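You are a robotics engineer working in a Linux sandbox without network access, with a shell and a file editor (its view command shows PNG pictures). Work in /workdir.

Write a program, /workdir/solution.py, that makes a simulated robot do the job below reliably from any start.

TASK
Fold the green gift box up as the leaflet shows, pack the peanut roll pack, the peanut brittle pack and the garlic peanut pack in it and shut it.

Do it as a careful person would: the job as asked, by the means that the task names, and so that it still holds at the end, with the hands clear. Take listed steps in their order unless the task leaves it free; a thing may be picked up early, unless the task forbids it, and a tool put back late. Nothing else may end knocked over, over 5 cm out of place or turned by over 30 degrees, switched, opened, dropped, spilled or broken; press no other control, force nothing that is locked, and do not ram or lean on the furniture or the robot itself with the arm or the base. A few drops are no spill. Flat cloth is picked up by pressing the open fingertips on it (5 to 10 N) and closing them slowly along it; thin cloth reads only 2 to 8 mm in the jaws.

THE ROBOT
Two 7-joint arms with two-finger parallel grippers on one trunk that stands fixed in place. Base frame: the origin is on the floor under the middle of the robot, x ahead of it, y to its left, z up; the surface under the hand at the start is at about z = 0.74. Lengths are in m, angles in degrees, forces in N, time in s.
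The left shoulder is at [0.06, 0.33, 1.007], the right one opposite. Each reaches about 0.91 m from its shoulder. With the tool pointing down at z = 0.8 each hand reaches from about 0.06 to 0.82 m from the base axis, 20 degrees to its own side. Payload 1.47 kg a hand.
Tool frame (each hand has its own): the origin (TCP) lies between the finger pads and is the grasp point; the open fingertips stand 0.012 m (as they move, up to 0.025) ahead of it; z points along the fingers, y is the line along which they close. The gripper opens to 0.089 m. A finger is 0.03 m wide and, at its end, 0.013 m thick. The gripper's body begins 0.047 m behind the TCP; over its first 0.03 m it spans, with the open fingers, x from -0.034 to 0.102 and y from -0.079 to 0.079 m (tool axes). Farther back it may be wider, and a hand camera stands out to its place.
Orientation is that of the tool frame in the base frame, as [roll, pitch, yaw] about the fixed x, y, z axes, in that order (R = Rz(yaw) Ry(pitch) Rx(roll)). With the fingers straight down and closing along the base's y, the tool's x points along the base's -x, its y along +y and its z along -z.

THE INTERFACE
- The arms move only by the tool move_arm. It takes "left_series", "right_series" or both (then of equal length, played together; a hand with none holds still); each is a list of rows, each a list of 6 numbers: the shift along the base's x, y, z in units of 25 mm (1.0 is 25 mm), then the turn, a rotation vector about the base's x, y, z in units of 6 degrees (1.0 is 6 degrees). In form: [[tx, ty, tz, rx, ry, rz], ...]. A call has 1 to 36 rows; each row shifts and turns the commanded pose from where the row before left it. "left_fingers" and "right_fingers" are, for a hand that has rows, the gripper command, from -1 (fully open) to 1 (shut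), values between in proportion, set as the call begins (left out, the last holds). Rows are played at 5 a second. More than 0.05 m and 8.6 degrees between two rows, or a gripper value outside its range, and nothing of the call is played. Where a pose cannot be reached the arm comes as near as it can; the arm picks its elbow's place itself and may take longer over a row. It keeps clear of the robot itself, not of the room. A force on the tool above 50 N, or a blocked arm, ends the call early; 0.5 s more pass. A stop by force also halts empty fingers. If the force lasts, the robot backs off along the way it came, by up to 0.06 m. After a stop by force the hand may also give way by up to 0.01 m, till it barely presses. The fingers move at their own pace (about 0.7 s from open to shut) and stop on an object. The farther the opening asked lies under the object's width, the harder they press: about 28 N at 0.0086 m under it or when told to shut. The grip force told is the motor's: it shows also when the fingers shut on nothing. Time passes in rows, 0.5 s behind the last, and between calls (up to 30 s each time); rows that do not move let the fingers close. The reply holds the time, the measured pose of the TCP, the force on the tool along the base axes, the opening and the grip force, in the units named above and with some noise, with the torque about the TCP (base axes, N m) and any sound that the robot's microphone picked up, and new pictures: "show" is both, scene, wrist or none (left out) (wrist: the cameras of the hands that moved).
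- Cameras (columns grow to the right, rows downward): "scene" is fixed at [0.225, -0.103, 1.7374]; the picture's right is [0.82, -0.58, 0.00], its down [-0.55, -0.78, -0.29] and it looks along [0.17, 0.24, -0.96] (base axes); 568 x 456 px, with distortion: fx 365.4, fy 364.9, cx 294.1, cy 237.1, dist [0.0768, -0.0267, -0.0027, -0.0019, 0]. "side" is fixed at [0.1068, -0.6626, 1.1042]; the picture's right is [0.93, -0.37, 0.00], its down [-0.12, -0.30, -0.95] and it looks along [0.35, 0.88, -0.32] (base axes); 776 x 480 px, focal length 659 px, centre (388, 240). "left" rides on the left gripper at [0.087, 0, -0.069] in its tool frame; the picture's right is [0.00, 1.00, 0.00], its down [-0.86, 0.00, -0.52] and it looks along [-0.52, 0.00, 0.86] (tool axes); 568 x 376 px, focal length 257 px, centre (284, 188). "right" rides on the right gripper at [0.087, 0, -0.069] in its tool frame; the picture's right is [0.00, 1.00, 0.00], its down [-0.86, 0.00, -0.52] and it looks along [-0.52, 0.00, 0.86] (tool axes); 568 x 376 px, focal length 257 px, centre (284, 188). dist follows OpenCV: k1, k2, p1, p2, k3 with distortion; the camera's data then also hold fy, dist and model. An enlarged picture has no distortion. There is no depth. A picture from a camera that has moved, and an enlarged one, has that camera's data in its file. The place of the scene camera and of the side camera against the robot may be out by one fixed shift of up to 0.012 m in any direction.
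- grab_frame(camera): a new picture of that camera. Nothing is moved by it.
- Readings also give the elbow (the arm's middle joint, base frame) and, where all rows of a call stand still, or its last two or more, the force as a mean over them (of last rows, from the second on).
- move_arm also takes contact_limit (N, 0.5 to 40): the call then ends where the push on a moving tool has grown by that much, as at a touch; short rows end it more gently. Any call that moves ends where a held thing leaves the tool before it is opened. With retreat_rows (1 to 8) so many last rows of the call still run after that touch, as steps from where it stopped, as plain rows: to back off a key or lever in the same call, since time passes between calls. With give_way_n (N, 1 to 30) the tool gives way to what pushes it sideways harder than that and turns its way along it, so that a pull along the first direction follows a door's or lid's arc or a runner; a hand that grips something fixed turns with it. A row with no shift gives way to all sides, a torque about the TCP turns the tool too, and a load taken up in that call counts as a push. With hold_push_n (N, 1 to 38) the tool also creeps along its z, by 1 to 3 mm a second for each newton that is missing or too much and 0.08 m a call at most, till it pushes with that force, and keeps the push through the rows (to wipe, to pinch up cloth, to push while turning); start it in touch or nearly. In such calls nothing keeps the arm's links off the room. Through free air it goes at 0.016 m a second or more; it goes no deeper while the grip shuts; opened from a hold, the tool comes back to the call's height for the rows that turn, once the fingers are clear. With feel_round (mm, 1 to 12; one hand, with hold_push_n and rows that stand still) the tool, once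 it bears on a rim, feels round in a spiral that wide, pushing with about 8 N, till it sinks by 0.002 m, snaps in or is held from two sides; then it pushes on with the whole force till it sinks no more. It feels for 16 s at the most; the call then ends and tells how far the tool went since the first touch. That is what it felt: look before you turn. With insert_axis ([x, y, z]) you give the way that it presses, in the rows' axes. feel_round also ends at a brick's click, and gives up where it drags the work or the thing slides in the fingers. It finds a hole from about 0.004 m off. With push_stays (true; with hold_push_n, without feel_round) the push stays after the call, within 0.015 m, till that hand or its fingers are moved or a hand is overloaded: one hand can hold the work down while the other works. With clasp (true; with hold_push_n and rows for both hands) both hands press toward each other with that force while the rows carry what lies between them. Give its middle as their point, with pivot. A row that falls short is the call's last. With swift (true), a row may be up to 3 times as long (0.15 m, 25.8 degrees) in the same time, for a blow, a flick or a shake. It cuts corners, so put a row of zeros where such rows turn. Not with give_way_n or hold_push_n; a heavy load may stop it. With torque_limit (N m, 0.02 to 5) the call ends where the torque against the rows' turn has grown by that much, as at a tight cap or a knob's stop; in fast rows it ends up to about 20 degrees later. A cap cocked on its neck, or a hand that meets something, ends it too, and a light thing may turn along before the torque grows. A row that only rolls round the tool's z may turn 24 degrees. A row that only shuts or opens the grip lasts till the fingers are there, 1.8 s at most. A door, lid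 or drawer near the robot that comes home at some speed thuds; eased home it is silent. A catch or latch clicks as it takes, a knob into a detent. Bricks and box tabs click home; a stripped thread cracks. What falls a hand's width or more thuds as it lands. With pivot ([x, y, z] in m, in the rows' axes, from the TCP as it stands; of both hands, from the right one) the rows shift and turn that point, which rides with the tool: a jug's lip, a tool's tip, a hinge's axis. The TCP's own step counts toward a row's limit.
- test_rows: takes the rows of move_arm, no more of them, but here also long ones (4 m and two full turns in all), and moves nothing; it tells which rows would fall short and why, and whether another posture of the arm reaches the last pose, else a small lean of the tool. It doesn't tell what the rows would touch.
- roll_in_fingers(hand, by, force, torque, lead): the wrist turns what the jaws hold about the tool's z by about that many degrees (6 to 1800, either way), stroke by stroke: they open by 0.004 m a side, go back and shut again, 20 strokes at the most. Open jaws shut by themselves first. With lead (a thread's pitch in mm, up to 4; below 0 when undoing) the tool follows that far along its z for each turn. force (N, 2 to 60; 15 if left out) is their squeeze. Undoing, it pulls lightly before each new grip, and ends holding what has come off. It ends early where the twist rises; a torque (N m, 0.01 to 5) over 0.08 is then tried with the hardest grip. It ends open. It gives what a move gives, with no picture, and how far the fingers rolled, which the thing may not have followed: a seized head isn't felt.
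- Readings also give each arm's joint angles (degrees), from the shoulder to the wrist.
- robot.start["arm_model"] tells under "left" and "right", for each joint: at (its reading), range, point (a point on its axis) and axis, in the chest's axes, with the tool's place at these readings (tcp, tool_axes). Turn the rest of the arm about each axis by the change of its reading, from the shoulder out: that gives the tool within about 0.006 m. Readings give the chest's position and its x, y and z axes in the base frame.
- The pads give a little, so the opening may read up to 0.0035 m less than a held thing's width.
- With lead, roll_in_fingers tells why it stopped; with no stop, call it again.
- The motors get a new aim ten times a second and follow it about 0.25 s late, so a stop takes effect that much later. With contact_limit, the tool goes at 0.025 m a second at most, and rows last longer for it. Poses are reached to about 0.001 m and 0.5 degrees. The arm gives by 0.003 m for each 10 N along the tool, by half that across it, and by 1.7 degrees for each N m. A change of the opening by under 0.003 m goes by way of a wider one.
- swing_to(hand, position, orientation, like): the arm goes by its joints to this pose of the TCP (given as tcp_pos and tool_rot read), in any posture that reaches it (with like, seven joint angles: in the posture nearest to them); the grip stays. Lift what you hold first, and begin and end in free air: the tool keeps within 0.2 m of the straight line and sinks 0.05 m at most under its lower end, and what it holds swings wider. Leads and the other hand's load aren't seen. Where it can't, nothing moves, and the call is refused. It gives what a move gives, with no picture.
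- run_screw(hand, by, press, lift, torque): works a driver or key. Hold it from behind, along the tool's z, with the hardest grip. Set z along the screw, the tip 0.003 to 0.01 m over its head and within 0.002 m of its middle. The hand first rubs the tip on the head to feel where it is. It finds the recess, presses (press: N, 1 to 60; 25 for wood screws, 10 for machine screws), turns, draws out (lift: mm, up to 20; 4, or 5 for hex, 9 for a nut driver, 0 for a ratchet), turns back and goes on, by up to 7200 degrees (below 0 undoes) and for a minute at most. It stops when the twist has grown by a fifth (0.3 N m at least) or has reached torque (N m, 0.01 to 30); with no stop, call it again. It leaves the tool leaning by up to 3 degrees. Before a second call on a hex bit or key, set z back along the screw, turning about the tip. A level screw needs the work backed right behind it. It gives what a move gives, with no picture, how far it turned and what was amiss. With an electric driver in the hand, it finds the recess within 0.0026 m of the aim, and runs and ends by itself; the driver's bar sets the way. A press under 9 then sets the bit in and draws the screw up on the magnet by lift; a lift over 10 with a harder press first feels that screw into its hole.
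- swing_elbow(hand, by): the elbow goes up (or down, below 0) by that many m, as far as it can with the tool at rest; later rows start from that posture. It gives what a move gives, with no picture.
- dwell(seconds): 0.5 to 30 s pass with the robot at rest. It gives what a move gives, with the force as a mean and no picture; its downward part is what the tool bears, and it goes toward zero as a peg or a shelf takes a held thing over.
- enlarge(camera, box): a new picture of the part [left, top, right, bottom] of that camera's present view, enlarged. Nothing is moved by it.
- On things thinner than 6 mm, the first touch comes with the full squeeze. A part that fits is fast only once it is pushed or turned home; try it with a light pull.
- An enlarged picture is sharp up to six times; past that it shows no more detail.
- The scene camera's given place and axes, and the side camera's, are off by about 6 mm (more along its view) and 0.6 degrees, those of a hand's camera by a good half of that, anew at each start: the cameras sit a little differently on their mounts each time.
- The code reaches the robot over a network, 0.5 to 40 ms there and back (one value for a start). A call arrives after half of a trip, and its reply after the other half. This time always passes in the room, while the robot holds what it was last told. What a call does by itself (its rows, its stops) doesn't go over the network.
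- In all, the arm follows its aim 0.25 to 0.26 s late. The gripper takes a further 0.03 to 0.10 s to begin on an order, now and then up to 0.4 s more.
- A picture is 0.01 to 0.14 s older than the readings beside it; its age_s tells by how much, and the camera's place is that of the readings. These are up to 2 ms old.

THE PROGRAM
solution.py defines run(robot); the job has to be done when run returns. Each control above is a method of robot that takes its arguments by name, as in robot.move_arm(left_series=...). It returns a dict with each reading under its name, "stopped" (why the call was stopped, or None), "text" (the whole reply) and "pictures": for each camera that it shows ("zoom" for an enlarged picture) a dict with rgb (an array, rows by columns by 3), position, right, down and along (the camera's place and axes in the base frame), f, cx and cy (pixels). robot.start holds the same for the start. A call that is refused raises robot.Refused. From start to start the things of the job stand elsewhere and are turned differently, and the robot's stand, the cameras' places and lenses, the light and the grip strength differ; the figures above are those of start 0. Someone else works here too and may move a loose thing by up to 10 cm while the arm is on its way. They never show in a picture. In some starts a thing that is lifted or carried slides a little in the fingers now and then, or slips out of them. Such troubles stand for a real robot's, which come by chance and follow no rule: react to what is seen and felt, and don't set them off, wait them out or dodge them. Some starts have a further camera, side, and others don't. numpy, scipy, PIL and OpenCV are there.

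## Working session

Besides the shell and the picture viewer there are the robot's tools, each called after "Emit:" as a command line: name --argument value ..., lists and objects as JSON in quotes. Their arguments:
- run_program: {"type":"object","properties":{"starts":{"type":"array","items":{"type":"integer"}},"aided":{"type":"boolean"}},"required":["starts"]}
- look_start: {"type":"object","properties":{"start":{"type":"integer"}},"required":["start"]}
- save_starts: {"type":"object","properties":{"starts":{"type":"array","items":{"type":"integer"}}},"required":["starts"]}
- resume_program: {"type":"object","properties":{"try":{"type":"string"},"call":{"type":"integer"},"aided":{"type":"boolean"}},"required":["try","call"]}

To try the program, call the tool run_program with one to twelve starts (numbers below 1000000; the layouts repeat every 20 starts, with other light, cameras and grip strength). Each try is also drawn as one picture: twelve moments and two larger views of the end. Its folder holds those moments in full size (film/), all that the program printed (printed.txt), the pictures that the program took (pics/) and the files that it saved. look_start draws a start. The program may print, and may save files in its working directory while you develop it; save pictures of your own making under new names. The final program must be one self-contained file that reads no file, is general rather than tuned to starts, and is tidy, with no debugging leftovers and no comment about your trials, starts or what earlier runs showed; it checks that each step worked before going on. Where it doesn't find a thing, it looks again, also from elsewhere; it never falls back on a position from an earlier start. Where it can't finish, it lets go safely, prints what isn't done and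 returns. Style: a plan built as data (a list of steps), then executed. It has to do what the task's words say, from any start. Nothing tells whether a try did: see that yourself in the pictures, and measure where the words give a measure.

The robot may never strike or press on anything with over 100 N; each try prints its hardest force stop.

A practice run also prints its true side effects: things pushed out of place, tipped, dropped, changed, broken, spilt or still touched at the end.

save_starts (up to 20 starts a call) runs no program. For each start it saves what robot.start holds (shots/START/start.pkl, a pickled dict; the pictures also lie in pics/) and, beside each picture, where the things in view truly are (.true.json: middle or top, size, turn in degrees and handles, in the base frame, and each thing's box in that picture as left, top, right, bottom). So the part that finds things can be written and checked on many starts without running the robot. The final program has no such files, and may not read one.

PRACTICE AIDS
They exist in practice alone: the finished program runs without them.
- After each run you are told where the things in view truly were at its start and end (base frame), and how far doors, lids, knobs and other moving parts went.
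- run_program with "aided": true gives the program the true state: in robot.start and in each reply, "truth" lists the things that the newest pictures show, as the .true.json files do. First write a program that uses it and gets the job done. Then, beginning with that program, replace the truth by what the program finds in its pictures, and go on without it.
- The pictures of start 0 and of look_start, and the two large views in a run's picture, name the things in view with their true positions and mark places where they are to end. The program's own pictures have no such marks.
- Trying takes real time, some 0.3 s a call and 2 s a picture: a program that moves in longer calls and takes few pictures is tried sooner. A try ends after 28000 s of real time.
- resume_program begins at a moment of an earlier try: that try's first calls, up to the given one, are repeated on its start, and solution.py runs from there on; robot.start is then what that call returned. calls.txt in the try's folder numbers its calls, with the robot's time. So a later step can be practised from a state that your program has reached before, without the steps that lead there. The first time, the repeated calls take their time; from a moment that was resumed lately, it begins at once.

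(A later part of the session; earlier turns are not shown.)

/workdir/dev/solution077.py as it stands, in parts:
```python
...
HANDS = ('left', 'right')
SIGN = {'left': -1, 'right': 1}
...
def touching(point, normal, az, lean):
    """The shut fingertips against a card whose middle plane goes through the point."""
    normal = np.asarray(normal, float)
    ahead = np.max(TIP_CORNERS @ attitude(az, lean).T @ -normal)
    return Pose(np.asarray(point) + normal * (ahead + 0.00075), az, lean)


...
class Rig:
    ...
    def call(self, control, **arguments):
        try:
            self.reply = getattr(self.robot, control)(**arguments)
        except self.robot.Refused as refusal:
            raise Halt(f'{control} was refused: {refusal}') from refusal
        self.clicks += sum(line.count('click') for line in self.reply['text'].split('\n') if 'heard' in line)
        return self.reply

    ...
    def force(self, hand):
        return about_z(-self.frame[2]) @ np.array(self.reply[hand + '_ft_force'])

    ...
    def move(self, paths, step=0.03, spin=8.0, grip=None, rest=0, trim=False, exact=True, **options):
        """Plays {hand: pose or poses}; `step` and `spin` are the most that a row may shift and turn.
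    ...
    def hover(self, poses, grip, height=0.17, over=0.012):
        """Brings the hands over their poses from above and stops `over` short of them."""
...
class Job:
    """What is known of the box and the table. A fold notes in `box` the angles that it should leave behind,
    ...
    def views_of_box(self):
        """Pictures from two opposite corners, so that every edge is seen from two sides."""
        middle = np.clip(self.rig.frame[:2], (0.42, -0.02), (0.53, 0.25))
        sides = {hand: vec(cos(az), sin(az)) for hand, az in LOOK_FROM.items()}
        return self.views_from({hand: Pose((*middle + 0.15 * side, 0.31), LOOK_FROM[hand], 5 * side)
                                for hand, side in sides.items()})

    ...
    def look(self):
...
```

View /tmp/ends.png

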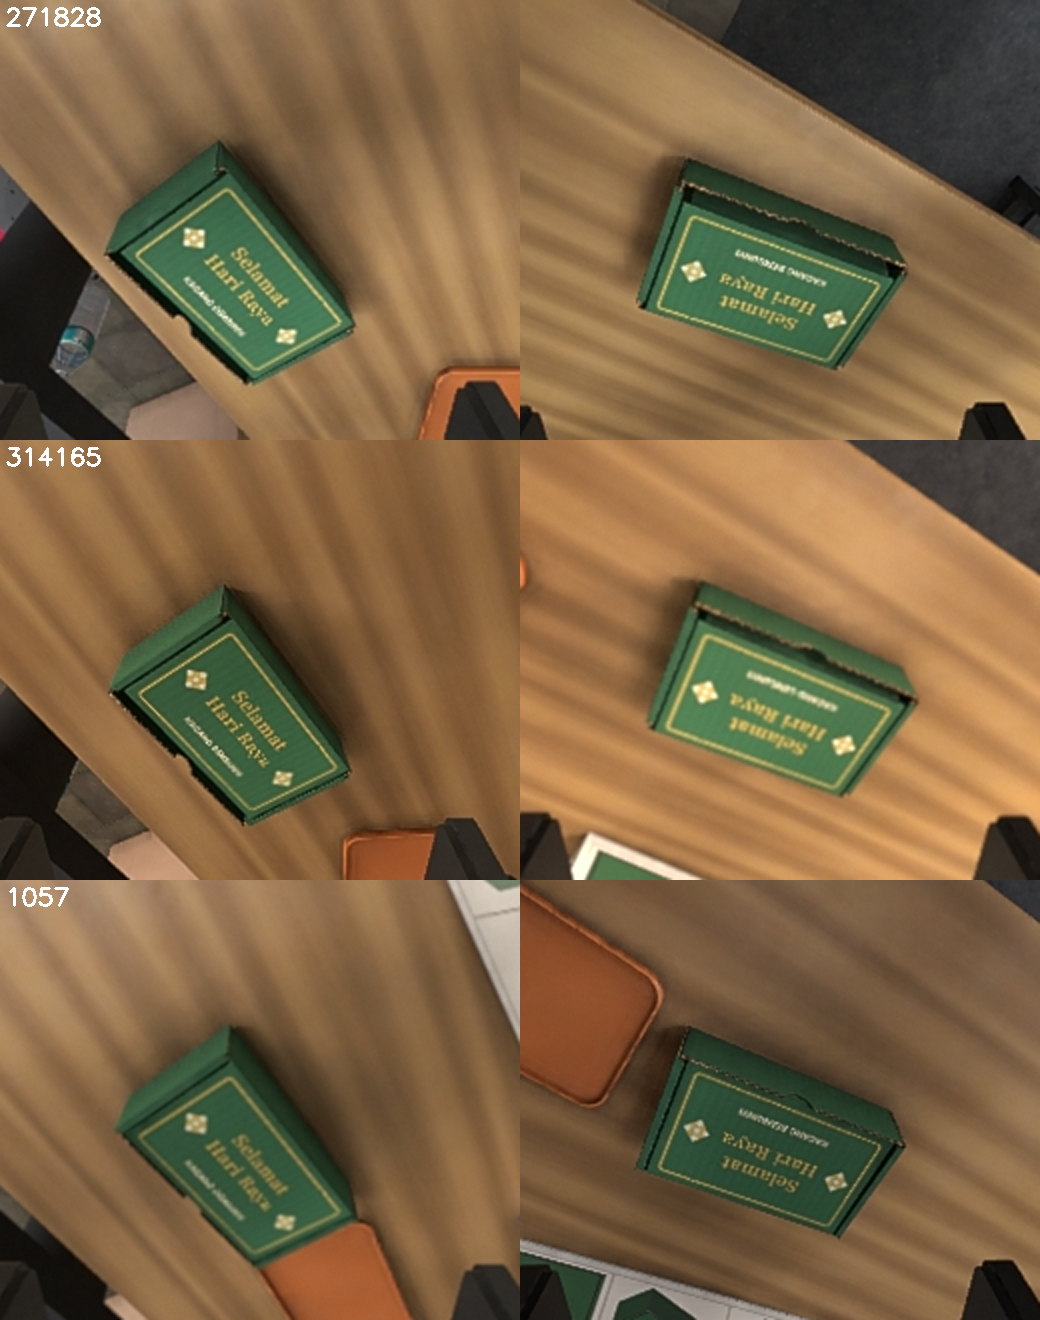

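```bash
cd /workdir && cat dev/n/b.sh dev/n/final.sh dev/n/aid.py dev/n/ed.py; sed -n 426,645p solution.py
```

```text
#!/bin/bash
# b.sh 'python overrides' : development build
cd /workdir/dev/n; (cat head.py rig.py shape.py folds.py place.py sight.py job.py aid.py; echo "$1") > /workdir/solution.py; cd /workdir; python3 -c "import solution"
#!/bin/bash
cd /workdir/dev/n
cat head.py rig.py shape.py folds.py place.py sight.py job.py | grep -vE '^\s+(job|self)\.peek\(' | python3 -c "
import sys,re
s=sys.stdin.read()
s=re.sub(r'\n{4,}','\n\n\n',s).rstrip()+'\n'
open('/workdir/solution.py','w').write(s)"
cd /workdir; python3 -c "import solution" && awk 'length>120{print FNR": "length}' solution.py; grep -nE "peek|SAY|LOG" solution.py; wc solution.py
python3 - <<'PY'
import ast,re
s=open('/workdir/solution.py').read(); t=ast.parse(s)
names=[n.name for n in ast.walk(t) if isinstance(n,(ast.FunctionDef,ast.ClassDef))]+[x.id for n in t.body if isinstance(n,ast.Assign) for tg in n.targets for x in ast.walk(tg) if isinstance(x,ast.Name)]
print('unused:',[n for n in names if len(re.findall(r'\b'+n+r'\b',s))<2])
PY


# ---- development only: logging against the truth, which the job never sees
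import os, pickle, time
START=int(os.getcwd().split('start')[-1]) if 'start' in os.getcwd() else 0
np.set_printoptions(precision=1,suppress=True,linewidth=200)
def tname(n):
    n=n.replace('green gift box ','')
    return {'front wall':'front','back wall':'back','tuck flap':'tuck'}.get(n,n.replace(' outer wall',' outer').replace(' inner wall',' inner').replace(' wall top',' top').replace('lid wing','wing').replace('lid ','') if n!='lid' else n)
def short(k): return ''.join(w[0] for w in k.split()).upper() if ' ' in k else k[0].upper()
class Counted:
    def __init__(s,r): s._r=r; s.n=0; s.start=r.start; s.Refused=r.Refused; s.T={}; s.tn=0; s.t0=time.time()
    def __getattr__(s,k):
        f=getattr(s._r,k)
        def call(**kw):
            s.n+=1
            try: r=f(**kw)
            except s.Refused as e: LOG('   !!',s.n,'REFUSED',k,kw.get('hand'),np.round(kw.get('position',0),3).tolist(),np.round(kw.get('orientation',0)),e,*[np.round(s.last[h+'_joint angles']) for h in HANDS]); raise
            if k=='move_arm' and FORCES: LOG('   f',s.n,*[np.round(r[h+'_ft_force']) for h in HANDS])
            for t in r.get('truth') or []: s.T[tname(t['name'])]=dict(t,n=s.n)
            if k=='swing_elbow': LOG('   e',s.n,kw['hand'],np.round(s.last[kw['hand']+'_joint angles']),np.round(r[kw['hand']+'_joint angles']))
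            if 'left_joint angles' in r: s.last=r
            if k in('move_arm','swing_to'):
                s.tn=s.n
                extra=[l for l in r['text'].split('\n') if not l.startswith(('clock','left_','right_','chest','left joints','right joints','truth')) and 'as much as was asked' not in l and 'stops so far' not in l and 'force on the tool changed' not in l and 'mean' not in l]
                if extra: LOG('   !!',s.n,' | '.join(extra)[:200])
            return r
        return call
    def fresh(s): return {k:t for k,t in s.T.items() if t['n']>s.tn}
def LOG(*a): print(*a,file=open('log.txt','a'))
def zoom(job,P,half,cam='scene'):
    R=job.rig.robot; c=job.cams[cam]; d=np.array(P)-c['position']; z=d@c['along']
    u=c['cx']+c['f']*(d@c['right'])/z; v=c['cy']+c['f']*(d@c['down'])/z; k=c['f']*half/z; H,W=c['rgb'].shape[:2]
    return R.enlarge(camera=cam,box=[int(max(0,u-k*W/H)),int(max(0,v-k)),int(min(W,u+k*W/H)),int(min(H,v+k))])['pictures']['zoom']
def SAY(*a): pass
FORCES=False; PEEK=('halt',); SYNC=False; FIRST=None; STATE=None; LAST=None
_view=Job.view
def view(job,hand):
    rig=job.rig; p=rig.picture(hand); v=View(hand,p,rig.tool(hand),rig.opening(hand),job.cameras[hand],job.leaflet); v.raw=(hand,p,rig.tool(hand),rig.opening(hand)); job.lastview=v
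    return v
Job.view=view
_find=find_pack
def find_pack(v,name):
    p=_find(v,name); R=JOB.rig.robot; keep(JOB,'pack_'+name,[v]); t=[t for k,t in R.fresh().items() if name in k and k.endswith('pack')]
    LOG('   pack',R.n,name,None if p is None else '%s %.0f m%.2f h%.2f'%(p.foot[:2]*1000,p.yaw,p.match,p.size[2]),t and (t[0]['centre'],t[0]['yaw'],t[0]['tilt'])); return p
def keep(job,tag,views,**more):
    R=job.rig.robot
    pickle.dump(dict(raw=[v.source[:4] for v in views],truth=R.fresh(),older=dict(R.T),errors={h:c.error for h,c in job.cameras.items()},gains={h:c.gains for h,c in job.cameras.items()},seen=job.seen,box=dict(job.box),**more),open('k%03d_%s.pk2'%(R.n,tag),'wb'))
def state_line(s): return ' '.join('%s%.0f'%(short(h),a) for h,a in zip(HINGES,s[3:]) if abs(a)>4 and not (h[-3:] in('ear','top','ner','ter') and a>84))
def peek(job,tag,*a):
    rig=job.rig; R=rig.robot
    if tag=='begin':
        job.stepname=a[0]; LOG('#',R.n,a[0],'t=%.0f real=%.0f'%(rig.reply['clock'],time.time()-R.t0))
        pickle.dump({k:getattr(job,k) for k in ('box','seen','room','stowed','closed_up','handled','free')}|dict(leaflet=job.leaflet.__dict__)|dict(cameras={h:c.__dict__ for h,c in job.cameras.items()},frame=rig.frame,room=tuple(job.room)),open('j%03d.pk'%R.n,'wb'))
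        if LAST and LAST in a[0]: raise SystemExit
    elif tag=='survey':
        keep(job,tag,a[0],room=tuple(job.room)); t=R.T.get('green gift box'); s=job.seen
        LOG('survey q%.2f'%a[1],np.round(s[:3]*(1000,1000,1)),t and ((s[:2]-t['centre'][:2])*1000,round(wrap(s[2]-t['yaw']),1)))
    elif tag in('look','again'):
        views,share,s,exp=a; T=R.fresh(); name=''.join(w[:5] for w in job.stepname.replace('the ','').split()[:3]); keep(job,name+('' if tag=='look' else '_again'),views,expected=exp,doubt=job.doubt(),state=s,free=job.free)
        t=T.get('green gift box'); d=about_z(-exp[2])[:2,:2]@(s[:2]-exp[:2])*1000; err=''
        if t: err=' E%s %.0f%s'%(about_z(-s[2])[:2,:2]@(s[:2]-t['centre'][:2])*1000,wrap(2*(s[2]-t['yaw']))/2,' TILT %d'%t['tilt'] if t['tilt'] else '')
        bad=' '.join('%s=%.0f'%(short(h),T[h]['now']) for h,x in zip(HINGES,s[3:]) if h in T and abs(T[h]['now']-x)>(6 if h[-3:] in('ear','top','ner') else 3))
        packs=[(k.split()[-2][0],np.round(about_z(-s[2])@(vec(*t['centre'])-vec(s[0],s[1],TABLE))*1000).astype(int).tolist(),round(wrap(t['yaw']-s[2])%180),t['tilt']) for k,t in T.items() if k.endswith('pack') and np.hypot(t['centre'][0]-s[0],t['centre'][1]-s[1])<.1]
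        LOG(' >',R.n,tag,'q%.2f'%share,np.round(s[:3]*(1000,1000,1)),'moved',d,'%.0f'%wrap(s[2]-exp[2]),state_line(s),'|',err,bad,packs or '')
    else:
        LOG('   .',R.n,tag,*(np.round(rig.force(h)).astype(int) for h in HANDS),*(np.round(rig.measured(h)*1000).astype(int) for h in HANDS),*('%.1f'%(1000*rig.opening(h)) for h in HANDS),*([np.round(rig.reply[h+'_joint angles']) for h in HANDS] if tag=='halt' else []))
        if tag in('lifted','above') and 'packs' in PEEK:
            keep(job,tag,[job.view('right')]); tool=rig.tool('right')
            LOG('     held',[(k.split()[-2],tool[1].T@(vec(*t['centre'])-tool[0])*1000,t['tilt']) for k,t in R.fresh().items() if k.endswith('pack') and np.linalg.norm(vec(*t['centre'])-tool[0])<.05])
        elif tag.startswith(PEEK):
            f=rig.frame
            for cam in job.cams: cv2.imwrite('%s%03d_%s.jpg'%('p' if cam=='scene' else 's',R.n,tag.replace(' ','_')),zoom(job,(f[0]+.02,f[1],TABLE+.07),.17,cam)['rgb'][...,::-1])
            LOG('   =',R.n,' '.join('%s=%.0f'%(short(k),t['now']) for k,t in R.fresh().items() if abs(t.get('now',0))>2.5 and not (k[-3:] in('ear','ner','ter') and 88<t['now']<91)),*[(about_z(-f[2])[:2,:2]@(vec(*t['centre'][:2])-f[:2])*1000,round(wrap(2*(t['yaw']-f[2]))/2)) for k,t in R.fresh().items() if k=='green gift box'])
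Job.peek=peek
_init=Job.__init__; _survey=Job.survey; _run=run; _gather=Rig.gather
def init(job,robot):
    global JOB; JOB=job; _init(job,robot); job.stepname='resume'
    job.cams={c:p for c,p in (robot.start.get('pictures') or {}).items() if c in('scene','side')}
def survey(job):
    if STATE is None: return _survey(job)
    job.cams={'scene':job.rig.robot.grab_frame(camera='scene')['pictures']['scene']}
    try: job.cams['side']=job.rig.robot.grab_frame(camera='side')['pictures']['side']
    except Exception: pass
    d=pickle.load(open(STATE,'rb')); job.rig.frame=d.pop('frame'); [job.cameras[h].__dict__.update(c) for h,c in d.pop('cameras').items()]; job.__dict__.update(d); job.room=Room(*job.room); L=Leaflet.__new__(Leaflet); L.__dict__.update(job.leaflet); job.leaflet=L
def gather(rig,poses):
    _gather(rig,poses)
    for hand,P in poses.items() if SYNC else ():
        point,az,lean,tip=rig._in_base(hand,P); axes=attitude(az,lean)
        rig.call('swing_to',hand=hand,position=(point-axes@tip).tolist(),like=rig.reply[hand+'_joint angles'],orientation=Rotation.from_matrix(axes).as_euler('xyz',degrees=True).tolist()); rig.take_measured(hand)
Job.__init__=init; Job.survey=survey; Rig.gather=gather
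def run(robot):
    if FIRST: PLAN[:]=PLAN[[FIRST in s.name for s in PLAN].index(True):]
    try: _run(Counted(robot))
    except SystemExit: pass
    R=JOB.rig.robot; print('END',R.n,'t=%.0f real=%.0f'%(JOB.rig.reply['clock'],time.time()-R.t0))

CYCLES=0; _peek=Job.peek
def SAY(*a):
    if isinstance(a[0],str): LOG('   s',*a)
def peek2(job,tag,*a):
    _peek(job,tag,*a)
    if tag!='lid on': return
    job.cycle=getattr(job,'cycle',0)+1
    if job.cycle>CYCLES: return
    rig=job.rig
    for k in list(job.attempts):
        if 'lid' in k or 'tuck' in k: job.attempts[k]=0
    rig.retrace()
    if job.cycle==CYCLES and START%2:
        c=lid_crease(job.box); rig.move({'left':shifted(rig.present('left'),0,0,.09)},step=.008,grip={'left':.074})
        rig.move({'left':[behind_lid(c,a,r,.074) for a,r in((105,.16),(105,.09),(80,.07),(60,.07),(40,.07),(19,.066))]},step=.008)
        job.peek('lid spoilt'); press_home(job,behind_lid(c,0,.072,.074))
    raise Halt('cycle')
Job.peek=peek2
def sub(f,*pairs):
    f='/workdir/dev/n/'+f; s=open(f).read()
    for a,b in pairs:
        assert s.count(a)==1,(f,a,s.count(a))
        s=s.replace(a,b)
    open(f,'w').write(s)
def between(f,a,b,new):
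    f='/workdir/dev/n/'+f; s=open(f).read(); assert s.count(a)==1,(a,s.count(a)); i=s.index(a); j=s.index(b,i+1) if b else len(s)
    open(f,'w').write(s[:i]+new+s[j:])
# ---------------------------------------------------------------- holding

INNER_CORNER = (0.015, 0.013, 0.02)
EAR_IN = 60
LOOK_FROM = {'left': 60, 'right': -150}


def aside(rig, hand):
    """Where a hand waits while the other one works over the box."""
    return rig.local(Pose(vec(rig.frame[0] - 0.03, rig.frame[1] - 0.29 * SIGN[hand], HIGH), LOOK_FROM[hand]))


def press_down(rig, hand, pose, opening, beside=None, beside_opening=0):
    """Sets the open fingertips on the card and presses it to the table."""
    rig.hover({hand: pose, **(beside or {})}, {hand: opening, **dict.fromkeys(beside or {}, beside_opening)})
    rig.ease_wrist(hand)
    rig.move({hand: shifted(pose, 0, 0, -0.0045)}, step=0.004, rest=2)
    force = rig.force(hand)[2]
    if not 4 < force < 30:
        raise Halt('the holding hand does not bear on the card')
    if force > 12:
        rig.move({hand: shifted(pose, 0, 0, -0.0045 * 10 / force)})


def on_floor(hand, x=0.042, lean=20):
    return sided(hand, (x, 0.002, 0), 180, (lean, 0), (-0.015, 0, reach_of_tips(0.05)))


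def hold_flap(rig, beside):
    press_down(rig, 'right', Pose((0.203, 0, 0), 0, (15, 0), (0.015, 0, reach_of_tips(0.07))), 0.07, beside)


def let_up(rig, hand):
    rig.move({hand: shifted(rig.present(hand), 0, 0, 0.012)}, step=0.004, trim=True)
    rig.withdraw(hand)


class Edge(namedtuple('Edge', 'hand crease out length room camera', defaults=(0.012, 180))):
    """An edge of the flat card: `length` from its crease in the direction `out`; a finger lands `room` outside it."""

    def pose(self, r, z, lean=-2):
        out = vec(cos(self.out), sin(self.out))
        return Pose((*(self.crease + r * out), z), self.out + self.camera, lean * out,
                    (-0.015 * cos(self.camera), 0, TIP[2]))

    def inside(self, depth, z=-0.001):
        return self.pose(self.length - depth, z)


FRONT_EDGE = Edge('right', (0.028, -0.0535), -90, 0.0565)
FRONT_FOOT = Edge('right', (0.028, -0.0535), -90, 0.0008, 0.028)
TUCK_EDGE = Edge('left', (0.028, 0.215), 90, 0.0515)
SIDE_FOOT = Edge('left', (-0.0933, 0), 180, 0.0008, 0.095, 0)
FLAP_EDGE = {hand: Edge(hand, (s * 0.155, 0), 90 - s * 90, 0.056) for hand, s in SIGN.items()}
CLASPS = [(TUCK_EDGE, FRONT_EDGE), tuple(FLAP_EDGE.values())] + [
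    tuple(Edge(hand, (s * 0.091, y), 90 - s * 90, 0.0495) for hand, s in SIGN.items()) for y in (0.076, -0.076)]


def clasp(rig, edges, force):
    """Sets a fingertip on the table at each of two opposite edges and squeezes the card between them.

    Returns how deep the fingers are sent and the height at which each of them bears on the table.
    """
    rig.hover({e.hand: e.inside(-e.room, 0) for e in edges}, {e.hand: 0 for e in edges}, over=0.03)
    for e in edges:
        rig.ease_wrist(e.hand)
    if rig.move({e.hand: e.inside(-e.room, 0.004) for e in edges}, step=0.005, trim=True, contact_limit=6):
        raise Halt(IN_THE_WAY)
    floor = {e.hand: -0.001 for e in edges}
    for _ in range(6):
        rig.move({e.hand: e.inside(-e.room, floor[e.hand]) for e in edges}, step=0.003, rest=3)
        loose = [hand for hand in floor if rig.force(hand)[2] < 1.0]
        if not loose:
            break
        floor.update({hand: floor[hand] - 0.001 for hand in loose})
    if loose or max(rig.force(hand)[2] for hand in floor) > 14:
        raise Halt(IN_THE_WAY)
    if any(e.room > 0.02 for e in edges):
        rig.move({e.hand: [e.pose(e.length + 0.003 + k * (e.room - 0.003), floor[e.hand] + 0.002, lean)
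                           if e.room > 0.02 else e.inside(0, floor[e.hand]) for k, lean in ((0.9, 6), (0.4, 6), (0, 0))]
                  for e in edges}, step=0.005)
    depth = 0.0003 * force
    for enough in (0.9, 0.9, 0.9, 0.8, 0.65):
        rig.move({e.hand: e.inside(depth, floor[e.hand]) for e in edges}, step=0.003, rest=3)
        felt = np.mean([rig.force(e.hand)[:2] @ vec(cos(e.out), sin(e.out)) for e in edges])
        if felt > enough * force:
            return depth, floor
        depth += min(0.003, (force - felt) * 0.00045)
    raise Halt('the card is not between the fingers')


def carry_flat(rig, edges, way):
    """Slides the blank along; the fingertips lift its edges a little, so that they do not rub on the table."""
    depth, floor = clasp(rig, edges, 9)
    lifted = {e.hand: e.inside(depth, floor[e.hand] + 0.003) for e in edges}
    rig.move(lifted, step=0.001)
    rig.move({hand: sliding(rig.frame, way, pose) for hand, pose in lifted.items()}, step=0.012, spin=4)
    rig.frame = way[-1]
    rig.move({e.hand: [e.inside(depth, floor[e.hand]), e.inside(-0.002, floor[e.hand]), e.inside(-0.008, 0.003)]
              for e in edges}, step=0.002)


def front_pinch(box):
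    angle, height = box['front'], 0.036 if box['left top'] > 60 else 0.026
    return Pose((0.03, -0.0535 - height * cos(angle), 0.001 + height * sin(angle)), 180 + np.radians(90 - angle) * 10,
                (20, angle - 90))


def carry_by_wall(rig, box, way):
    pose = front_pinch(box)
    above = backed(pose, 0.05)
    rig.hover({'right': above, 'left': aside(rig, 'left')}, {'right': 0.04}, over=0)
    rig.move({'right': pose}, step=0.01)
    rig.grip(right=0)
    rig.move({'right': sliding(rig.frame, way, pose)}, step=0.012, spin=4)
    rig.frame = way[-1]
    rig.grip(right=0.03)
    rig.move({'right': above}, step=0.012)


def sliding(frame, way, pose):
    """The poses, all given in `frame`, that a hand goes through as the box slides with it along the way."""
    path = []
    for x, y, yaw in way:
        shift, axes = about_z(-frame[2]) @ vec(x - frame[0], y - frame[1], 0), about_z(yaw - frame[2])
        path.append(Pose(shift + axes @ np.asarray(pose.point, float), pose.az + yaw - frame[2],
                         axes[:2, :2] @ np.asarray(pose.lean, float), pose.tip))
    return path


# ---------------------------------------------------------------- folding

def lift_edge(rig, edge, stop):
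    """Bends a flat panel up: friction takes its edge along while the card is squeezed against the other hand."""
    depth, floor = clasp(rig, (edge, stop), 14)

    def arc(angles, radius):
        return [edge.pose(radius * cos(a), radius * sin(a) + floor[edge.hand]) for a in angles]

    rig.move({edge.hand: arc((5, 10, 20, 30), edge.length - depth)}, step=0.006)
    rig.move({edge.hand: arc((40, 50, 60), edge.length - min(depth, 0.0045)),
              stop.hand: stop.inside(depth / 2, floor[stop.hand])}, step=0.004)
    rig.move({edge.hand: arc([58], edge.length + 0.004) + arc([48], edge.length + 0.018),
              stop.hand: stop.inside(0, floor[stop.hand])}, step=0.005)


def push_over(rig, edge, top):
    """Pushes a panel that already stands off the table on to the angle `top`, so that it stays up."""
    length, low = edge.length, edge.length - 0.014
    rig.move({edge.hand: [edge.pose(length + 0.018, 0.045, 0), edge.pose(length + 0.018, 0.011, 6)]}, step=0.015)
    path = [edge.pose(length * cos(a), min(length * sin(a) - 0.013, low), 6) for a in (30, 45, 60, 75)]
    path += [edge.pose(low * cos(a) + 0.001 * sin(a), low * sin(a) - 0.001 * cos(a), 0)
             for a in (90, 105, 120, 135, 147, 158) if a <= top]
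    rig.move({edge.hand: path}, step=0.006)
    rig.move({edge.hand: path[-2:3:-1] + [edge.pose(0.036, 0.042, 0)]}, step=0.01)


def fold_up(rig, edge, stop, angle, top):
    if angle < 15:
        lift_edge(rig, edge, stop)
    else:
        rig.hover({edge.hand: edge.pose(edge.length + 0.018, 0.045, 0), stop.hand: stop.inside(-stop.room, 0)},
                  dict.fromkeys(HANDS, 0), over=0.002)
        rig.move({stop.hand: stop.inside(0)}, step=0.004)
    if top:
        push_over(rig, edge, top)
    rig.move({edge.hand: shifted(rig.present(edge.hand), 0.01 * cos(edge.out), 0.01 * sin(edge.out), 0.01),
              stop.hand: stop.inside(-stop.room, 0.003)}, step=0.008)


def raise_front(job):
    fold_up(job.rig, FRONT_EDGE, TUCK_EDGE, job.box['front'], 158)
    job.box['front'] = 76


def raise_tuck(job):
    """Stands the tuck flap up as a handle for the lid and the back wall."""
    fold_up(job.rig, TUCK_EDGE, FRONT_FOOT, job.box['tuck'], 120)
    job.box['tuck'] = 58


def swing_back(job):
    rig, start = job.rig, job.box['back']

    def handle(angle):
        return Pose((-0.045, 0.0535 + 0.162 * cos(angle), 0.001 + 0.162 * sin(angle)), 0,
                    (0, -max(0, angle - 117)), (0, 0, 0.0364))

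    rig.hover({'left': handle(start), 'right': aside(rig, 'right')}, {'left': FULL_OPENING}, over=0.04)
    rig.move({'left': handle(start)}, step=0.015)
    rig.grip(left=0)
    hold_flap(rig, None)
    rig.move({'left': [handle(a) for a in (10, 20, 30, 45, 60, 75, 90, 105, 117, 130) if a > start]}, step=0.012)
    rig.move({'left': [handle(a) for a in (117, 105, 90, 75)]}, step=0.015)
    rig.grip(left=0.07)
    rig.withdraw('left', height=0.25)
    let_up(rig, 'right')
    job.box.update(back=60, tuck=7)


def press_back(job):
    """Takes the back wall far past upright from behind, so that it stays up."""
    rig, start = job.rig, job.box['back'] - 8

    def behind(radius, angle):
        return touching((-0.04, 0.0535 + radius * cos(angle), 0.001 + radius * sin(angle)),
                        (0, sin(angle), -cos(angle)), 90, (-12, 0))

    first = shifted(behind(0.19, start), 0, 0.025, 0)
    hold_flap(rig, {'left': at_height(first, 0.25)})
    high = [behind(0.19, a) for a in (45, 65, 80, 95, 110, 122) if a > start] + [behind(0.14, 125), behind(0.09, 128)]
    rig.move({'left': [first] + high + [behind(0.047, 130)]}, step=0.015)
    rig.move({'left': [behind(0.047, a) for a in (140, 150, 158)]}, step=0.005)
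    rig.move({'left': [behind(0.047, 145), behind(0.047, 130)] + high[:-7:-1] + [behind(0.19, 66),
                      at_height(behind(0.19, 64), 0.25)]}, step=0.02)
    let_up(rig, 'right')
    job.box['back'] = 76


def ear_pose(hand, end, wall, angle):
```

```bash
cd /workdir && sed -n 60,120p solution.py && sed -n 1046,1214p solution.py && cat > dev/n/squeeze_try.py <<'E'

def angles(rig,tag):
    T={}
    for cam in ('left','right','scene'):
        r=rig.robot.grab_frame(camera=cam)
        for t in r.get('truth') or []: T[t['name'].replace('green gift box ','')]=t
    print(tag,'t=%.0f'%rig.reply['clock'],{k:round(T[k]['now'],1) for k in ('front wall','back wall','lid','tuck flap') if k in T},[(T[k]['centre'],T[k]['yaw']) for k in ('green gift box',) if k in T],[T[k]['centre'][2] for k in ('tuck flap',) if k in T])
    return T

def on_walls(gap, z=0.047):
    return {hand: touching((0, -s * (0.055 + gap), z), (0, -s, 0), 90 - s * 90, (s * 25, -s * 12)) for hand, s in SIGN.items()}

def run(robot):
    job=Job(robot); rig=job.rig
    T=angles(rig,'start'); b=T['green gift box']; rig.frame=(b['centre'][0],b['centre'][1],b['yaw'])
    rig.hover(on_walls(0.02),dict.fromkeys(HANDS,0),over=0.03)
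    rig.move(on_walls(0.02),step=0.008,trim=True,contact_limit=6)
    for gap in (0.004,0.001,-0.001,-0.003):
        rig.move(on_walls(gap),step=0.003,rest=3)
        print(gap,[np.round(rig.force(h),1) for h in HANDS]); angles(rig,'in')
    rig.move(on_walls(0.02),step=0.002); angles(rig,'out')
    rig.call('dwell',seconds=10); angles(rig,'later')
    rig.move(on_walls(-0.003),step=0.003,rest=3)
    rig.call('dwell',seconds=30); angles(rig,'held')
    rig.move(on_walls(0.02),step=0.002); angles(rig,'out')
    rig.call('dwell',seconds=10); angles(rig,'later')
    rig.move(on_walls(-0.003),step=0.003,rest=3)
    for _ in range(3): rig.call('dwell',seconds=30)
    angles(rig,'held')
    rig.move(on_walls(0.02),step=0.002); angles(rig,'out')
    rig.call('dwell',seconds=10); angles(rig,'later')
    job.views_of_box(); angles(rig,'end')
E
cat dev/solution077.py dev/n/squeeze_try.py > solution.py; python3 -c "import solution"
```

```text
HIGH = 0.28
SHORT = 'a pose is out of reach'
IN_THE_WAY = 'a finger does not get down to the bare table'
TIP_CORNERS = np.array([(x, y, z) for x in (-0.015, 0.015)
                        for y, z in ((-0.0075, 0), (0.0075, 0), (-0.013, -0.0044), (0.013, -0.0044))])


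def reach_of_tips(opening):
    """How far the fingertips stand ahead of the TCP."""
    return float(np.interp(opening, [0, 0.011, 0.022, 0.04, 0.055, 0.07, 0.08, 0.089],
                           [0.0244, 0.0249, 0.0248, 0.0238, 0.022, 0.0187, 0.0158, 0.0122]))


def between_tips(opening):
    return 0, 0, reach_of_tips(opening)


def attitude(az, lean):
    return turn([-lean[1], lean[0], 0]) @ about_z(az) @ np.diag([1.0, -1, -1])


def az_and_lean(axes):
    up = -axes[:, 2]
    across = np.hypot(up[0], up[1])
    lean = up[:2] / max(across, 1e-9) * np.degrees(np.arctan2(across, up[2]))
    side = turn([lean[1], -lean[0], 0]) @ axes[:, 0]
    return np.degrees(np.arctan2(side[1], side[0])), lean


def wrist_roll(hand, az, ahead, left):
    """About what the last joint reads when the hand is that far ahead and to the left of its shoulder."""
    roll = az - np.degrees(np.arctan2(left, ahead))
    return roll if hand == 'left' else -360 - roll


def sided(hand, point, az=-90, lean=(0, 0), tip=TIP):
    """A pose given for the right hand, mirrored if the hand is the left one."""
    s = SIGN[hand]
    return Pose((s * point[0], point[1], point[2]), az if s > 0 else 180 - az, (s * lean[0], lean[1]),
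                (tip[0], s * tip[1], tip[2]))


def touching(point, normal, az, lean):
    """The shut fingertips against a card whose middle plane goes through the point."""
    normal = np.asarray(normal, float)
    ahead = np.max(TIP_CORNERS @ attitude(az, lean).T @ -normal)
    return Pose(np.asarray(point) + normal * (ahead + 0.00075), az, lean)


def shifted(pose, *shift):
    return pose._replace(point=np.add(pose.point, shift))


def backed(pose, distance):
    return shifted(pose, *attitude(pose.az, pose.lean)[:, 2] * -distance)


def at_height(pose, height):
    return pose._replace(point=(pose.point[0], pose.point[1], height))



MAP_ORIGIN, MAP_CELL, MAP_SHAPE = vec(0.1, -0.6), 0.005, (170, 270)
GRID = np.stack(np.meshgrid(np.arange(0.28, 0.645, 0.01), np.arange(-0.1, 0.425, 0.01), np.arange(-140, 21, 5.0),
                            indexing='ij'), axis=-1)
PLACES = GRID.reshape(-1, 3)

# poses: the hands' most awkward poses; rim, feet: points (x, y, room) of the card and of the fingers on the
# table, with the room that each of them needs
Stage = namedtuple('Stage', 'poses rim feet yaw')
Room = namedtuple('Room', 'card feet')


def both(*arguments):
    return [(hand, sided(hand, *arguments)) for hand in HANDS]


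def mirrored(right_half, room):
    return [(s * x, y, room) for x, y in right_half for s in (-1, 1)]


def rim_of(right_half):
    """Points all round an outline."""
    points = []
    for start, end in zip(right_half, right_half[1:]):
        points += list(np.linspace(start, end, int(np.ceil(np.linalg.norm(np.subtract(end, start)) / 0.04)), False))
    return mirrored(points + right_half[-1:], 0.012)


SIDE_OUTLINE = [(0.14, -0.06), (0.211, -0.049), (0.211, 0.049), (0.14, 0.06)]
BLANK_RIM = rim_of([(0.02, -0.11), (0.1, -0.11), (0.14, -0.093), *SIDE_OUTLINE, (0.135, 0.192), (0.075, 0.26),
                    (0.02, 0.2665)])
WALLS_RIM = rim_of([(0.02, -0.06), *SIDE_OUTLINE, (0.135, 0.1), (0.02, 0.11)])
BOX_RIM = rim_of([(0.02, -0.055), (0.094, -0.055), (0.094, 0.055), (0.02, 0.055)])
ROLL_POSE = ((0.091, 0.028, 0.02), -90, (0, -40))
WALLS_STAGE = Stage(
    [('right', FRONT_EDGE.inside(-0.012)), ('right', FRONT_EDGE.pose(-0.04, 0.02)), ('left', TUCK_EDGE.inside(-0.012)),
     ('right', Pose((0.19, 0, 0), 0, (15, 0))), ('left', Pose((-0.045, -0.07, 0.11), 0, (0, -25))),
     ('left', Pose((-0.04, 0.03, 0.03), 90, (-12, 0)))],
    BLANK_RIM, [(0.028, -0.137, 0.025), (0.028, 0.293, 0.04)] + mirrored([(0.09, -0.05)], 0.02), -55)
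SIDES_STAGE = Stage(
    both((0.238, 0, 0), 180) + both((0.15, 0.1, 0.04), -115, (45, 15))
    + [(hand, pose) for hand in HANDS for pose in (ear_pose(hand, -1, 80, 0), on_floor(hand), on_inner_wall(hand, 0))]
    + [('left', SIDE_FOOT.inside(0))],
    WALLS_RIM,
    mirrored([(0.238, 0)], 0.035) + mirrored([(0.2, 0.1), (0.15, 0.1), (0.05, 0.12), (0.15, -0.09)], 0.02), -90)
BOX_FEET = mirrored([(0.094, -0.055), (0.094, 0.055), (0, -0.06)], 0.03) + mirrored([(0.14, 0.13), (0.05, 0.13)], 0.02)
ROLL_STAGE = {
    hand: Stage([(hand, sided(hand, *ROLL_POSE)), (hand, standing_up(hand)[0]), (OTHER[hand], holder)],
                BOX_RIM, BOX_FEET + [(0.2 * SIGN[hand], 0, 0.025)], -90)
    for hand, holder in (('right', Pose((-0.098, 0, 0.055), 180)),
                         ('left', Pose((0.091, -0.012, 0.06), -90, (0, -12))))}
LID_STAGE = Stage(
    both((0.03, 0.06, 0.15), 180, (20, 0)) + both((0.15, 0.09, 0.12), -90, (45, 15))
    + [('right', Pose((-0.044, 0, 0.01), -90, (9, -8))), ('right', RIGHT_WALL),
       ('left', on_tuck({'back': 85}, 82, 62)), ('left', on_tuck({'back': 85}, 0, 5, 0.09)),
       ('left', Pose((-0.02, 0.11, 0.22), 180)), ('left', Pose((-0.02, 0.06, 0.17), 180, (0, 14))),
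       ('left', Pose((-0.02, -0.02, 0.07), 180, (0, -25)))],
    BOX_RIM, BOX_FEET, -85)


def placed(frames, point):
    c, s = cos(frames[:, 2]), sin(frames[:, 2])
    return np.stack([frames[:, 0] + c * point[0] - s * point[1], frames[:, 1] + s * point[0] + c * point[1]], axis=1)


def excess(amount, scale):
    return (np.maximum(amount, 0) / scale) ** 2


def strain(hand, pose, frames):
    """How hard the pose is for the arm, for each place of the box."""
    up = -attitude(pose.az, pose.lean)[:, 2]
    wrist = np.asarray(pose.point) + 0.271 * up
    arm = np.c_[placed(frames, wrist), np.full(len(frames), wrist[2])] - SHOULDER[hand]
    along = np.c_[placed(frames * (0, 0, 1), up), np.full(len(frames), up[2])]
    rise = np.sum(arm * along, axis=1)
    length = np.linalg.norm(arm, axis=1)
    stretch = np.hypot(np.sqrt(length ** 2 - rise ** 2) - 0.076, rise)
    az = MIDDLE_AZ[hand] + wrap(pose.az + frames[:, 2] - MIDDLE_AZ[hand])
    roll = wrist_roll(hand, az, arm[:, 0], arm[:, 1])
    across = np.linalg.norm(arm + SHOULDER[hand] - SHOULDER[OTHER[hand]], axis=1)
    near = np.linalg.norm(placed(frames, pose.point) - SHOULDER[hand][:2], axis=1)
    return (excess(0.38 - across, 0.03) + excess(0.26 - across, 0.002) + excess(0.36 - near, 0.008)
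            + excess(stretch - 0.55, 0.04) + excess(stretch - 0.615, 0.004) + excess(0.32 - stretch, 0.04)
            + excess(0.25 - stretch, 0.006) + excess(-182 - roll, 6) + excess(roll - 140, 6))


def crowding(room, rim, frames):
    """How far the points of the rim lack room on the table, for each place of the box; more room is welcome."""
    total = np.zeros(len(frames))
    for x, y, needed in rim:
        cells = ((placed(frames, (x, y)) - MAP_ORIGIN) / MAP_CELL).T
        lack = needed - ndimage.map_coordinates(room, cells, order=1, mode='nearest')
        total += excess(lack, 0.004) + excess(lack + 0.016, 0.016)
    return total


def room_in(free):
    """Distances to the nearest thing or edge; the card, unlike a finger, may stick out over the table's near edge."""
    x = MAP_ORIGIN[0] + MAP_CELL * np.arange(MAP_SHAPE[0])
    edge = x[np.argmax(free.any(axis=1))]
    brink = (x > max(edge - 0.07, 0.215)) & (x < edge + 0.015)
    return Room(*[MAP_CELL * (ndimage.distance_transform_edt(cells) - ndimage.distance_transform_edt(~cells))
                  for cells in (free | brink[:, None], free)])


def stage_cost(room, stage, frames):
    return (sum(strain(hand, pose, frames) for hand, pose in stage.poses) + crowding(room.card, stage.rim, frames)
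            + crowding(room.feet, stage.feet, frames) + ((frames[:, 2] - stage.yaw) / 25) ** 2)


def cheapest_ways(toll, entry):
    """For each place of the grid, the least sum of tolls on a way there, with the entry fee of where it begins."""
    toll = toll.reshape(GRID.shape[:3])
    total = entry.reshape(toll.shape) + toll
    for _ in range(50):
        total = np.minimum(total, ndimage.minimum_filter(total, 3) + toll)
    return total


def way_back(total, cell):
    """The places from the start to that cell."""
    cells = [np.array(cell)]
    while total[tuple(cells[-1])] > total.min():
        corner = np.maximum(cells[-1] - 1, 0)
        near = total[tuple(slice(low, middle + 2) for low, middle in zip(corner, cells[-1]))]
        cells.append(corner + np.unravel_index(np.argmin(near), near.shape))
    return GRID[tuple(np.transpose(cells[::-1]))]


def best_carry(room, stage, frame, box, gain, failed, shunned):
    """The best way to a better place for the stage, as (edges to clasp or None, places); None if none gains enough.

    `failed` are the clasps that did not work and `shunned` the places where a pose was out of reach.
    """
    def cost_at(frames):
        return stage_cost(room, stage, frames) + sum(
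            (gain + 6) * np.exp(-np.sum(((frames - place) / (0.03, 0.03, 8)) ** 2, axis=1)) for place in shunned)

    now = cost_at(np.array([frame]))[0]
    cost = cost_at(PLACES) if now > gain else np.zeros(1)
    if cost.min() > now - gain:
        return None
    flat = box['front'] < 30
    rim = BLANK_RIM if box['back'] < 30 else BOX_RIM if box['right outer'] > 30 else WALLS_RIM
    apart = np.linalg.norm((PLACES - frame) / (0.01, 0.01, 5), axis=1)
    tight, tolls, landings, ways = crowding(room.card, rim, PLACES), {}, {}, []
    for edges in CLASPS if flat else [None]:
        poses = [(e.hand, e.inside(-e.room)) for e in edges] if flat else [('right', front_pinch(box))]
        sliding_feet, landing_feet = ([(*e.inside(-out).point[:2], 0.02) for e in edges or ()]
                                      for out in (0.015, 0.027))
        tolls[edges] = (0.1 * sum(strain(hand, pose, PLACES) for hand, pose in poses) + 0.02 + 0.002 * apart
                        + 0.3 * (tight + crowding(room.feet, sliding_feet, PLACES)))
        landings[edges] = 2 * crowding(room.feet, landing_feet, PLACES)
    cost = np.where(cost < now - gain, cost, 1e9)
    # The blank may take two carries, with a change of clasp between them.
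    cost = np.min([cost] + [10 + landings[edges] + cheapest_ways(tolls[edges], cost).ravel()
                            for edges in tolls if flat], axis=0)
    for edges, toll in tolls.items():
        total = cheapest_ways(toll, np.where(apart == apart.min(), landings[edges], 1e9))
        worth = cost + total.ravel() + 30 * failed.count(edges)
        ways.append((worth.min(), edges, way_back(total, np.unravel_index(np.argmin(worth), total.shape))))
    worth, edges, way = min(ways, key=lambda option: option[0])
    if worth > now + 20:
        return None
    way = ndimage.uniform_filter1d(np.r_[[frame] * 2, way[1:-1], [way[-1]] * 3], 5, axis=0, mode='nearest')
    return edges, [tuple(place) for place in way[::-2][::-1]]
```

Emit:
resume_program --try "078_start271828" --call 474 --aided true

```text
start 271828: the program ran to its end; ended at 1234 s after 67 calls; force stops 1, the hardest at 52 N; side effects: none; picture: runs/079_start271828/film.png
truly, at the start (base frame, m): green gift box middle [0.563, 0.14, 0.741], turned -26.0 degrees; peanut roll pack middle [0.61, -0.249, 0.754], turned 152.0 degrees; green gift box inside top [0.564, 0.144, 0.742], turned -26.0 degrees; peanut brittle pack middle [0.569, -0.32, 0.754], turned 149.0 degrees; garlic peanut pack middle [0.527, -0.391, 0.754], turned 146.0 degrees; green gift box left front ear middle [0.425, 0.118, 0.741], turned to -0.0 degrees (shut 90.0, open 0.0); green gift box front wall middle [0.527, 0.067, 0.741], turned to 0.0 degrees (shut 90.0, open 0.0); green gift box left outer wall middle [0.453, 0.194, 0.741], turned to -0.0 degrees (shut 90.0, open 0.0); green gift box left wall top middle [0.426, 0.207, 0.741], turned to 0.0 degrees (shut 90.0, open 0.0); green gift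 box left inner wall middle [0.398, 0.221, 0.741], turned to 0.0 degrees (shut 90.0, open 0.0); green gift box left back ear middle [0.496, 0.263, 0.741], turned to 0.0 degrees (shut 90.0, open 0.0); green gift box back wall middle [0.599, 0.214, 0.741], turned to -0.0 degrees (shut 90.0, open 0.0); green gift box right front ear middle [0.63, 0.017, 0.741], turned to -0.0 degrees (shut 90.0, open 0.0); green gift box right outer wall middle [0.672, 0.086, 0.741], turned to -0.0 degrees (shut 90.0, open 0.0); green gift box left lid wing middle [0.54, 0.334, 0.741], turned to 0.0 degrees (shut 90.0, open 0.0); green gift box right wall top middle [0.7, 0.072, 0.741], turned to 0.0 degrees (shut 90.0, open 0.0)
truly, at the end (base frame, m): green gift box middle [0.649, 0.057, 0.741], turned -75.0 degrees; peanut roll pack middle [0.466, 0.07, 0.75], turned -177.0 degrees; green gift box inside top [0.653, 0.058, 0.742], turned -75.0 degrees; peanut brittle pack middle [0.487, 0.035, 0.76], turned -177.0 degrees; garlic peanut pack middle [0.527, -0.391, 0.754], turned 146.0 degrees; green gift box left lid wing middle [0.632, 0.162, 0.8], turned to 15.6 degrees (shut 90.0, open 0.0); green gift box tuck flap middle [0.597, 0.043, 0.833], turned to -40.8 degrees (shut 90.0, open 0.0); green gift box lid middle [0.662, 0.061, 0.805], turned to 92.7 degrees (shut 90.0, open 0.0); green gift box left back ear middle [0.676, 0.183, 0.767], turned to -1.0 degrees (shut 90.0, open 0.0); green gift box left front ear middle [0.543, 0.147, 0.751], turned to -0.8 degrees (shut 90.0, open 0.0); green gift box left outer wall middle [0.617, 0.175, 0.741], turned to 0.0 degrees (shut 90.0, open 0.0); green gift box left wall top middle [0.609, 0.205, 0.741], turned to 0.3 degrees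 (shut 90.0, open 0.0); green gift box left inner wall middle [0.601, 0.234, 0.741], turned to 0.1 degrees (shut 90.0, open 0.0); green gift box back wall middle [0.706, 0.073, 0.769], turned to 77.9 degrees (shut 90.0, open 0.0); green gift box front wall middle [0.572, 0.036, 0.751], turned to 21.7 degrees (shut 90.0, open 0.0); green gift box right lid wing middle [0.689, -0.042, 0.806], turned to -0.9 degrees (shut 90.0, open 0.0)
truly, parts that move: green gift box left front ear turns from 90 (shut) to 0 (open) degrees: -0 at the start, -9.7 to 1.4 on the way, -0.8 at the end; green gift box front wall turns from 90 (shut) to 0 (open) degrees: 0 at the start, 0 to 149 on the way, 21.7 at the end; green gift box left outer wall turns from 90 (shut) to 0 (open) degrees: -0 at the start, -0.1 to 0.6 on the way, 0 at the end; green gift box left wall top turns from 90 (shut) to 0 (open) degrees: 0 at the start, 0 to 0.4 on the way, 0.3 at the end; green gift box left inner wall turns from 90 (shut) to 0 (open) degrees: 0 at the start, 0 to 0.2 on the way, 0.1 at the end; green gift box left back ear turns from 90 (shut) to 0 (open) degrees: 0 at the start, -11.2 to 1.6 on the way, -1 at the end; green gift box back wall turns from 90 (shut) to 0 (open) degrees: -0 at the start, -0.1 to 149 on the way, 77.9 at the end; green gift box right front ear turns from 90 (shut) to 0 (open) degrees: -0 at the start, -9.7 to 0.1 on the way, 0.1 at the end
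start t=1035 {'front wall': 21.0, 'back wall': 77.8, 'lid': 92.7, 'tuck flap': -41.9} [([0.644, 0.052, 0.741], -78.0)] [0.834]
0.004 [array([-0.3,  1. , -1.1]), array([ 0.6, -1. , -0.3])]
in t=1050 {'front wall': 21.2, 'back wall': 84.7, 'lid': 102.9, 'tuck flap': -75.6} [([0.646, 0.055, 0.741], -77.0)] [0.808]
0.001 [array([-0.6,  0.7, -0.9]), array([-0.1, -0.8,  0.5])]
in t=1052 {'front wall': 21.2, 'back wall': 85.8, 'lid': 102.9, 'tuck flap': -82.7} [([0.644, 0.054, 0.741], -77.0)] [0.807]
-0.001 [array([ 0.8,  1. , -0.3]), array([ 0.5, -1.3,  0.7])]
in t=1054 {'front wall': 21.2, 'back wall': 86.3, 'lid': 102.9, 'tuck flap': -89.0} [([0.642, 0.054, 0.741], -77.0)] [0.806]
-0.003 [array([-1.4,  2.2,  0.2]), array([ 1.1, -1. ,  0.8])]
in t=1055 {'front wall': 21.3, 'back wall': 86.9, 'lid': 102.6, 'tuck flap': -93.8} [([0.64, 0.054, 0.741], -77.0)] [0.806]
out t=1058 {'front wall': 21.3, 'back wall': 81.4, 'lid': 99.0, 'tuck flap': -41.1} [([0.649, 0.055, 0.741], -77.0)] [0.813]
later t=1069 {'front wall': 21.3, 'back wall': 81.4, 'lid': 98.9, 'tuck flap': -41.1} [([0.649, 0.055, 0.741], -77.0)] [0.813]
held t=1102 {'front wall': 21.5, 'back wall': 87.4, 'lid': 102.3, 'tuck flap': -92.3} [([0.641, 0.055, 0.741], -76.0)] [0.806]
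out t=1105 {'front wall': 21.5, 'back wall': 81.5, 'lid': 99.2, 'tuck flap': -41.1} [([0.649, 0.056, 0.741], -76.0)] [0.813]
later t=1116 {'front wall': 21.5, 'back wall': 81.5, 'lid': 99.2, 'tuck flap': -41.1} [([0.649, 0.056, 0.741], -76.0)] [0.813]
held t=1210 {'front wall': 21.7, 'back wall': 89.6, 'lid': 99.7, 'tuck flap': -90.8} [([0.643, 0.055, 0.741], -75.0)] [0.806]
out t=1213 {'front wall': 21.7, 'back wall': 82.4, 'lid': 98.2, 'tuck flap': -40.9} [([0.649, 0.057, 0.741], -75.0)] [0.813]
later t=1224 {'front wall': 21.7, 'back wall': 82.4, 'lid': 98.1, 'tuck flap': -40.8} [([0.649, 0.057, 0.741], -75.0)] [0.813]
end t=1234 {'front wall': 21.7, 'back wall': 77.9, 'lid': 92.7, 'tuck flap': -40.8} [([0.649, 0.057, 0.741], -75.0)] [0.833]
```

```bash
cd /workdir && cat > dev/n/squeeze_try.py <<'E'

def angles(rig,tag,cams=('scene',)):
    T={}
    for cam in cams:
        r=rig.robot.grab_frame(camera=cam)
        for t in r.get('truth') or []: T[t['name'].replace('green gift box ','')]=t
    print(tag,'t=%.0f'%rig.reply['clock'],*['%s=%.1f'%(k[0].upper(),T[k]['now']) for k in ('front wall','back wall','lid','tuck flap') if k in T],*['z%.3f'%T[k]['centre'][2] for k in ('lid','tuck flap') if k in T],file=open('log.txt','a'))

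def on_walls(gap, z=0.047):
    return {hand: touching((0, -s * (0.055 + gap), z), (0, -s, 0), 90 - s * 90, (s * 25, -s * 12)) for hand, s in SIGN.items()}

_run,_init=run,Job.__init__
def init(job,robot):
    global JOB; JOB=job; _init(job,robot)
Job.__init__=init
def run(robot):
    _run(robot); job=JOB; rig=job.rig; far=('left','right'); log=lambda *a: print(*a,file=open('log.txt','a'))
    log('seen',{k:round(job.box[k],1) for k in ('front','back','lid','tuck')})
    angles(rig,'end',far)
    for _ in range(2): rig.call('dwell',seconds=30); angles(rig,'wait',far)
    try:
        rig.hover(on_walls(0.02),dict.fromkeys(HANDS,0),over=0.03)
        rig.move(on_walls(0.02),step=0.008,trim=True,contact_limit=6)
        for gap in (0.002,-0.001,-0.003):
            rig.move(on_walls(gap),step=0.003,rest=3)
            log(gap,*[np.round(rig.force(h),1) for h in HANDS])
        angles(rig,'in',('left','right','scene'))
        rig.call('dwell',seconds=15)
        rig.move(on_walls(0.02),step=0.002); job.look(); angles(rig,'out',far)
        log('seen',{k:round(job.box[k],1) for k in ('front','back','lid','tuck')})
        rig.call('dwell',seconds=30); angles(rig,'wait',far)
    except Halt as h: log('halt',h)
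E
cat dev/solution077.py dev/n/squeeze_try.py > solution.py; python3 -c "import solution"
```

```text
(no output)
```

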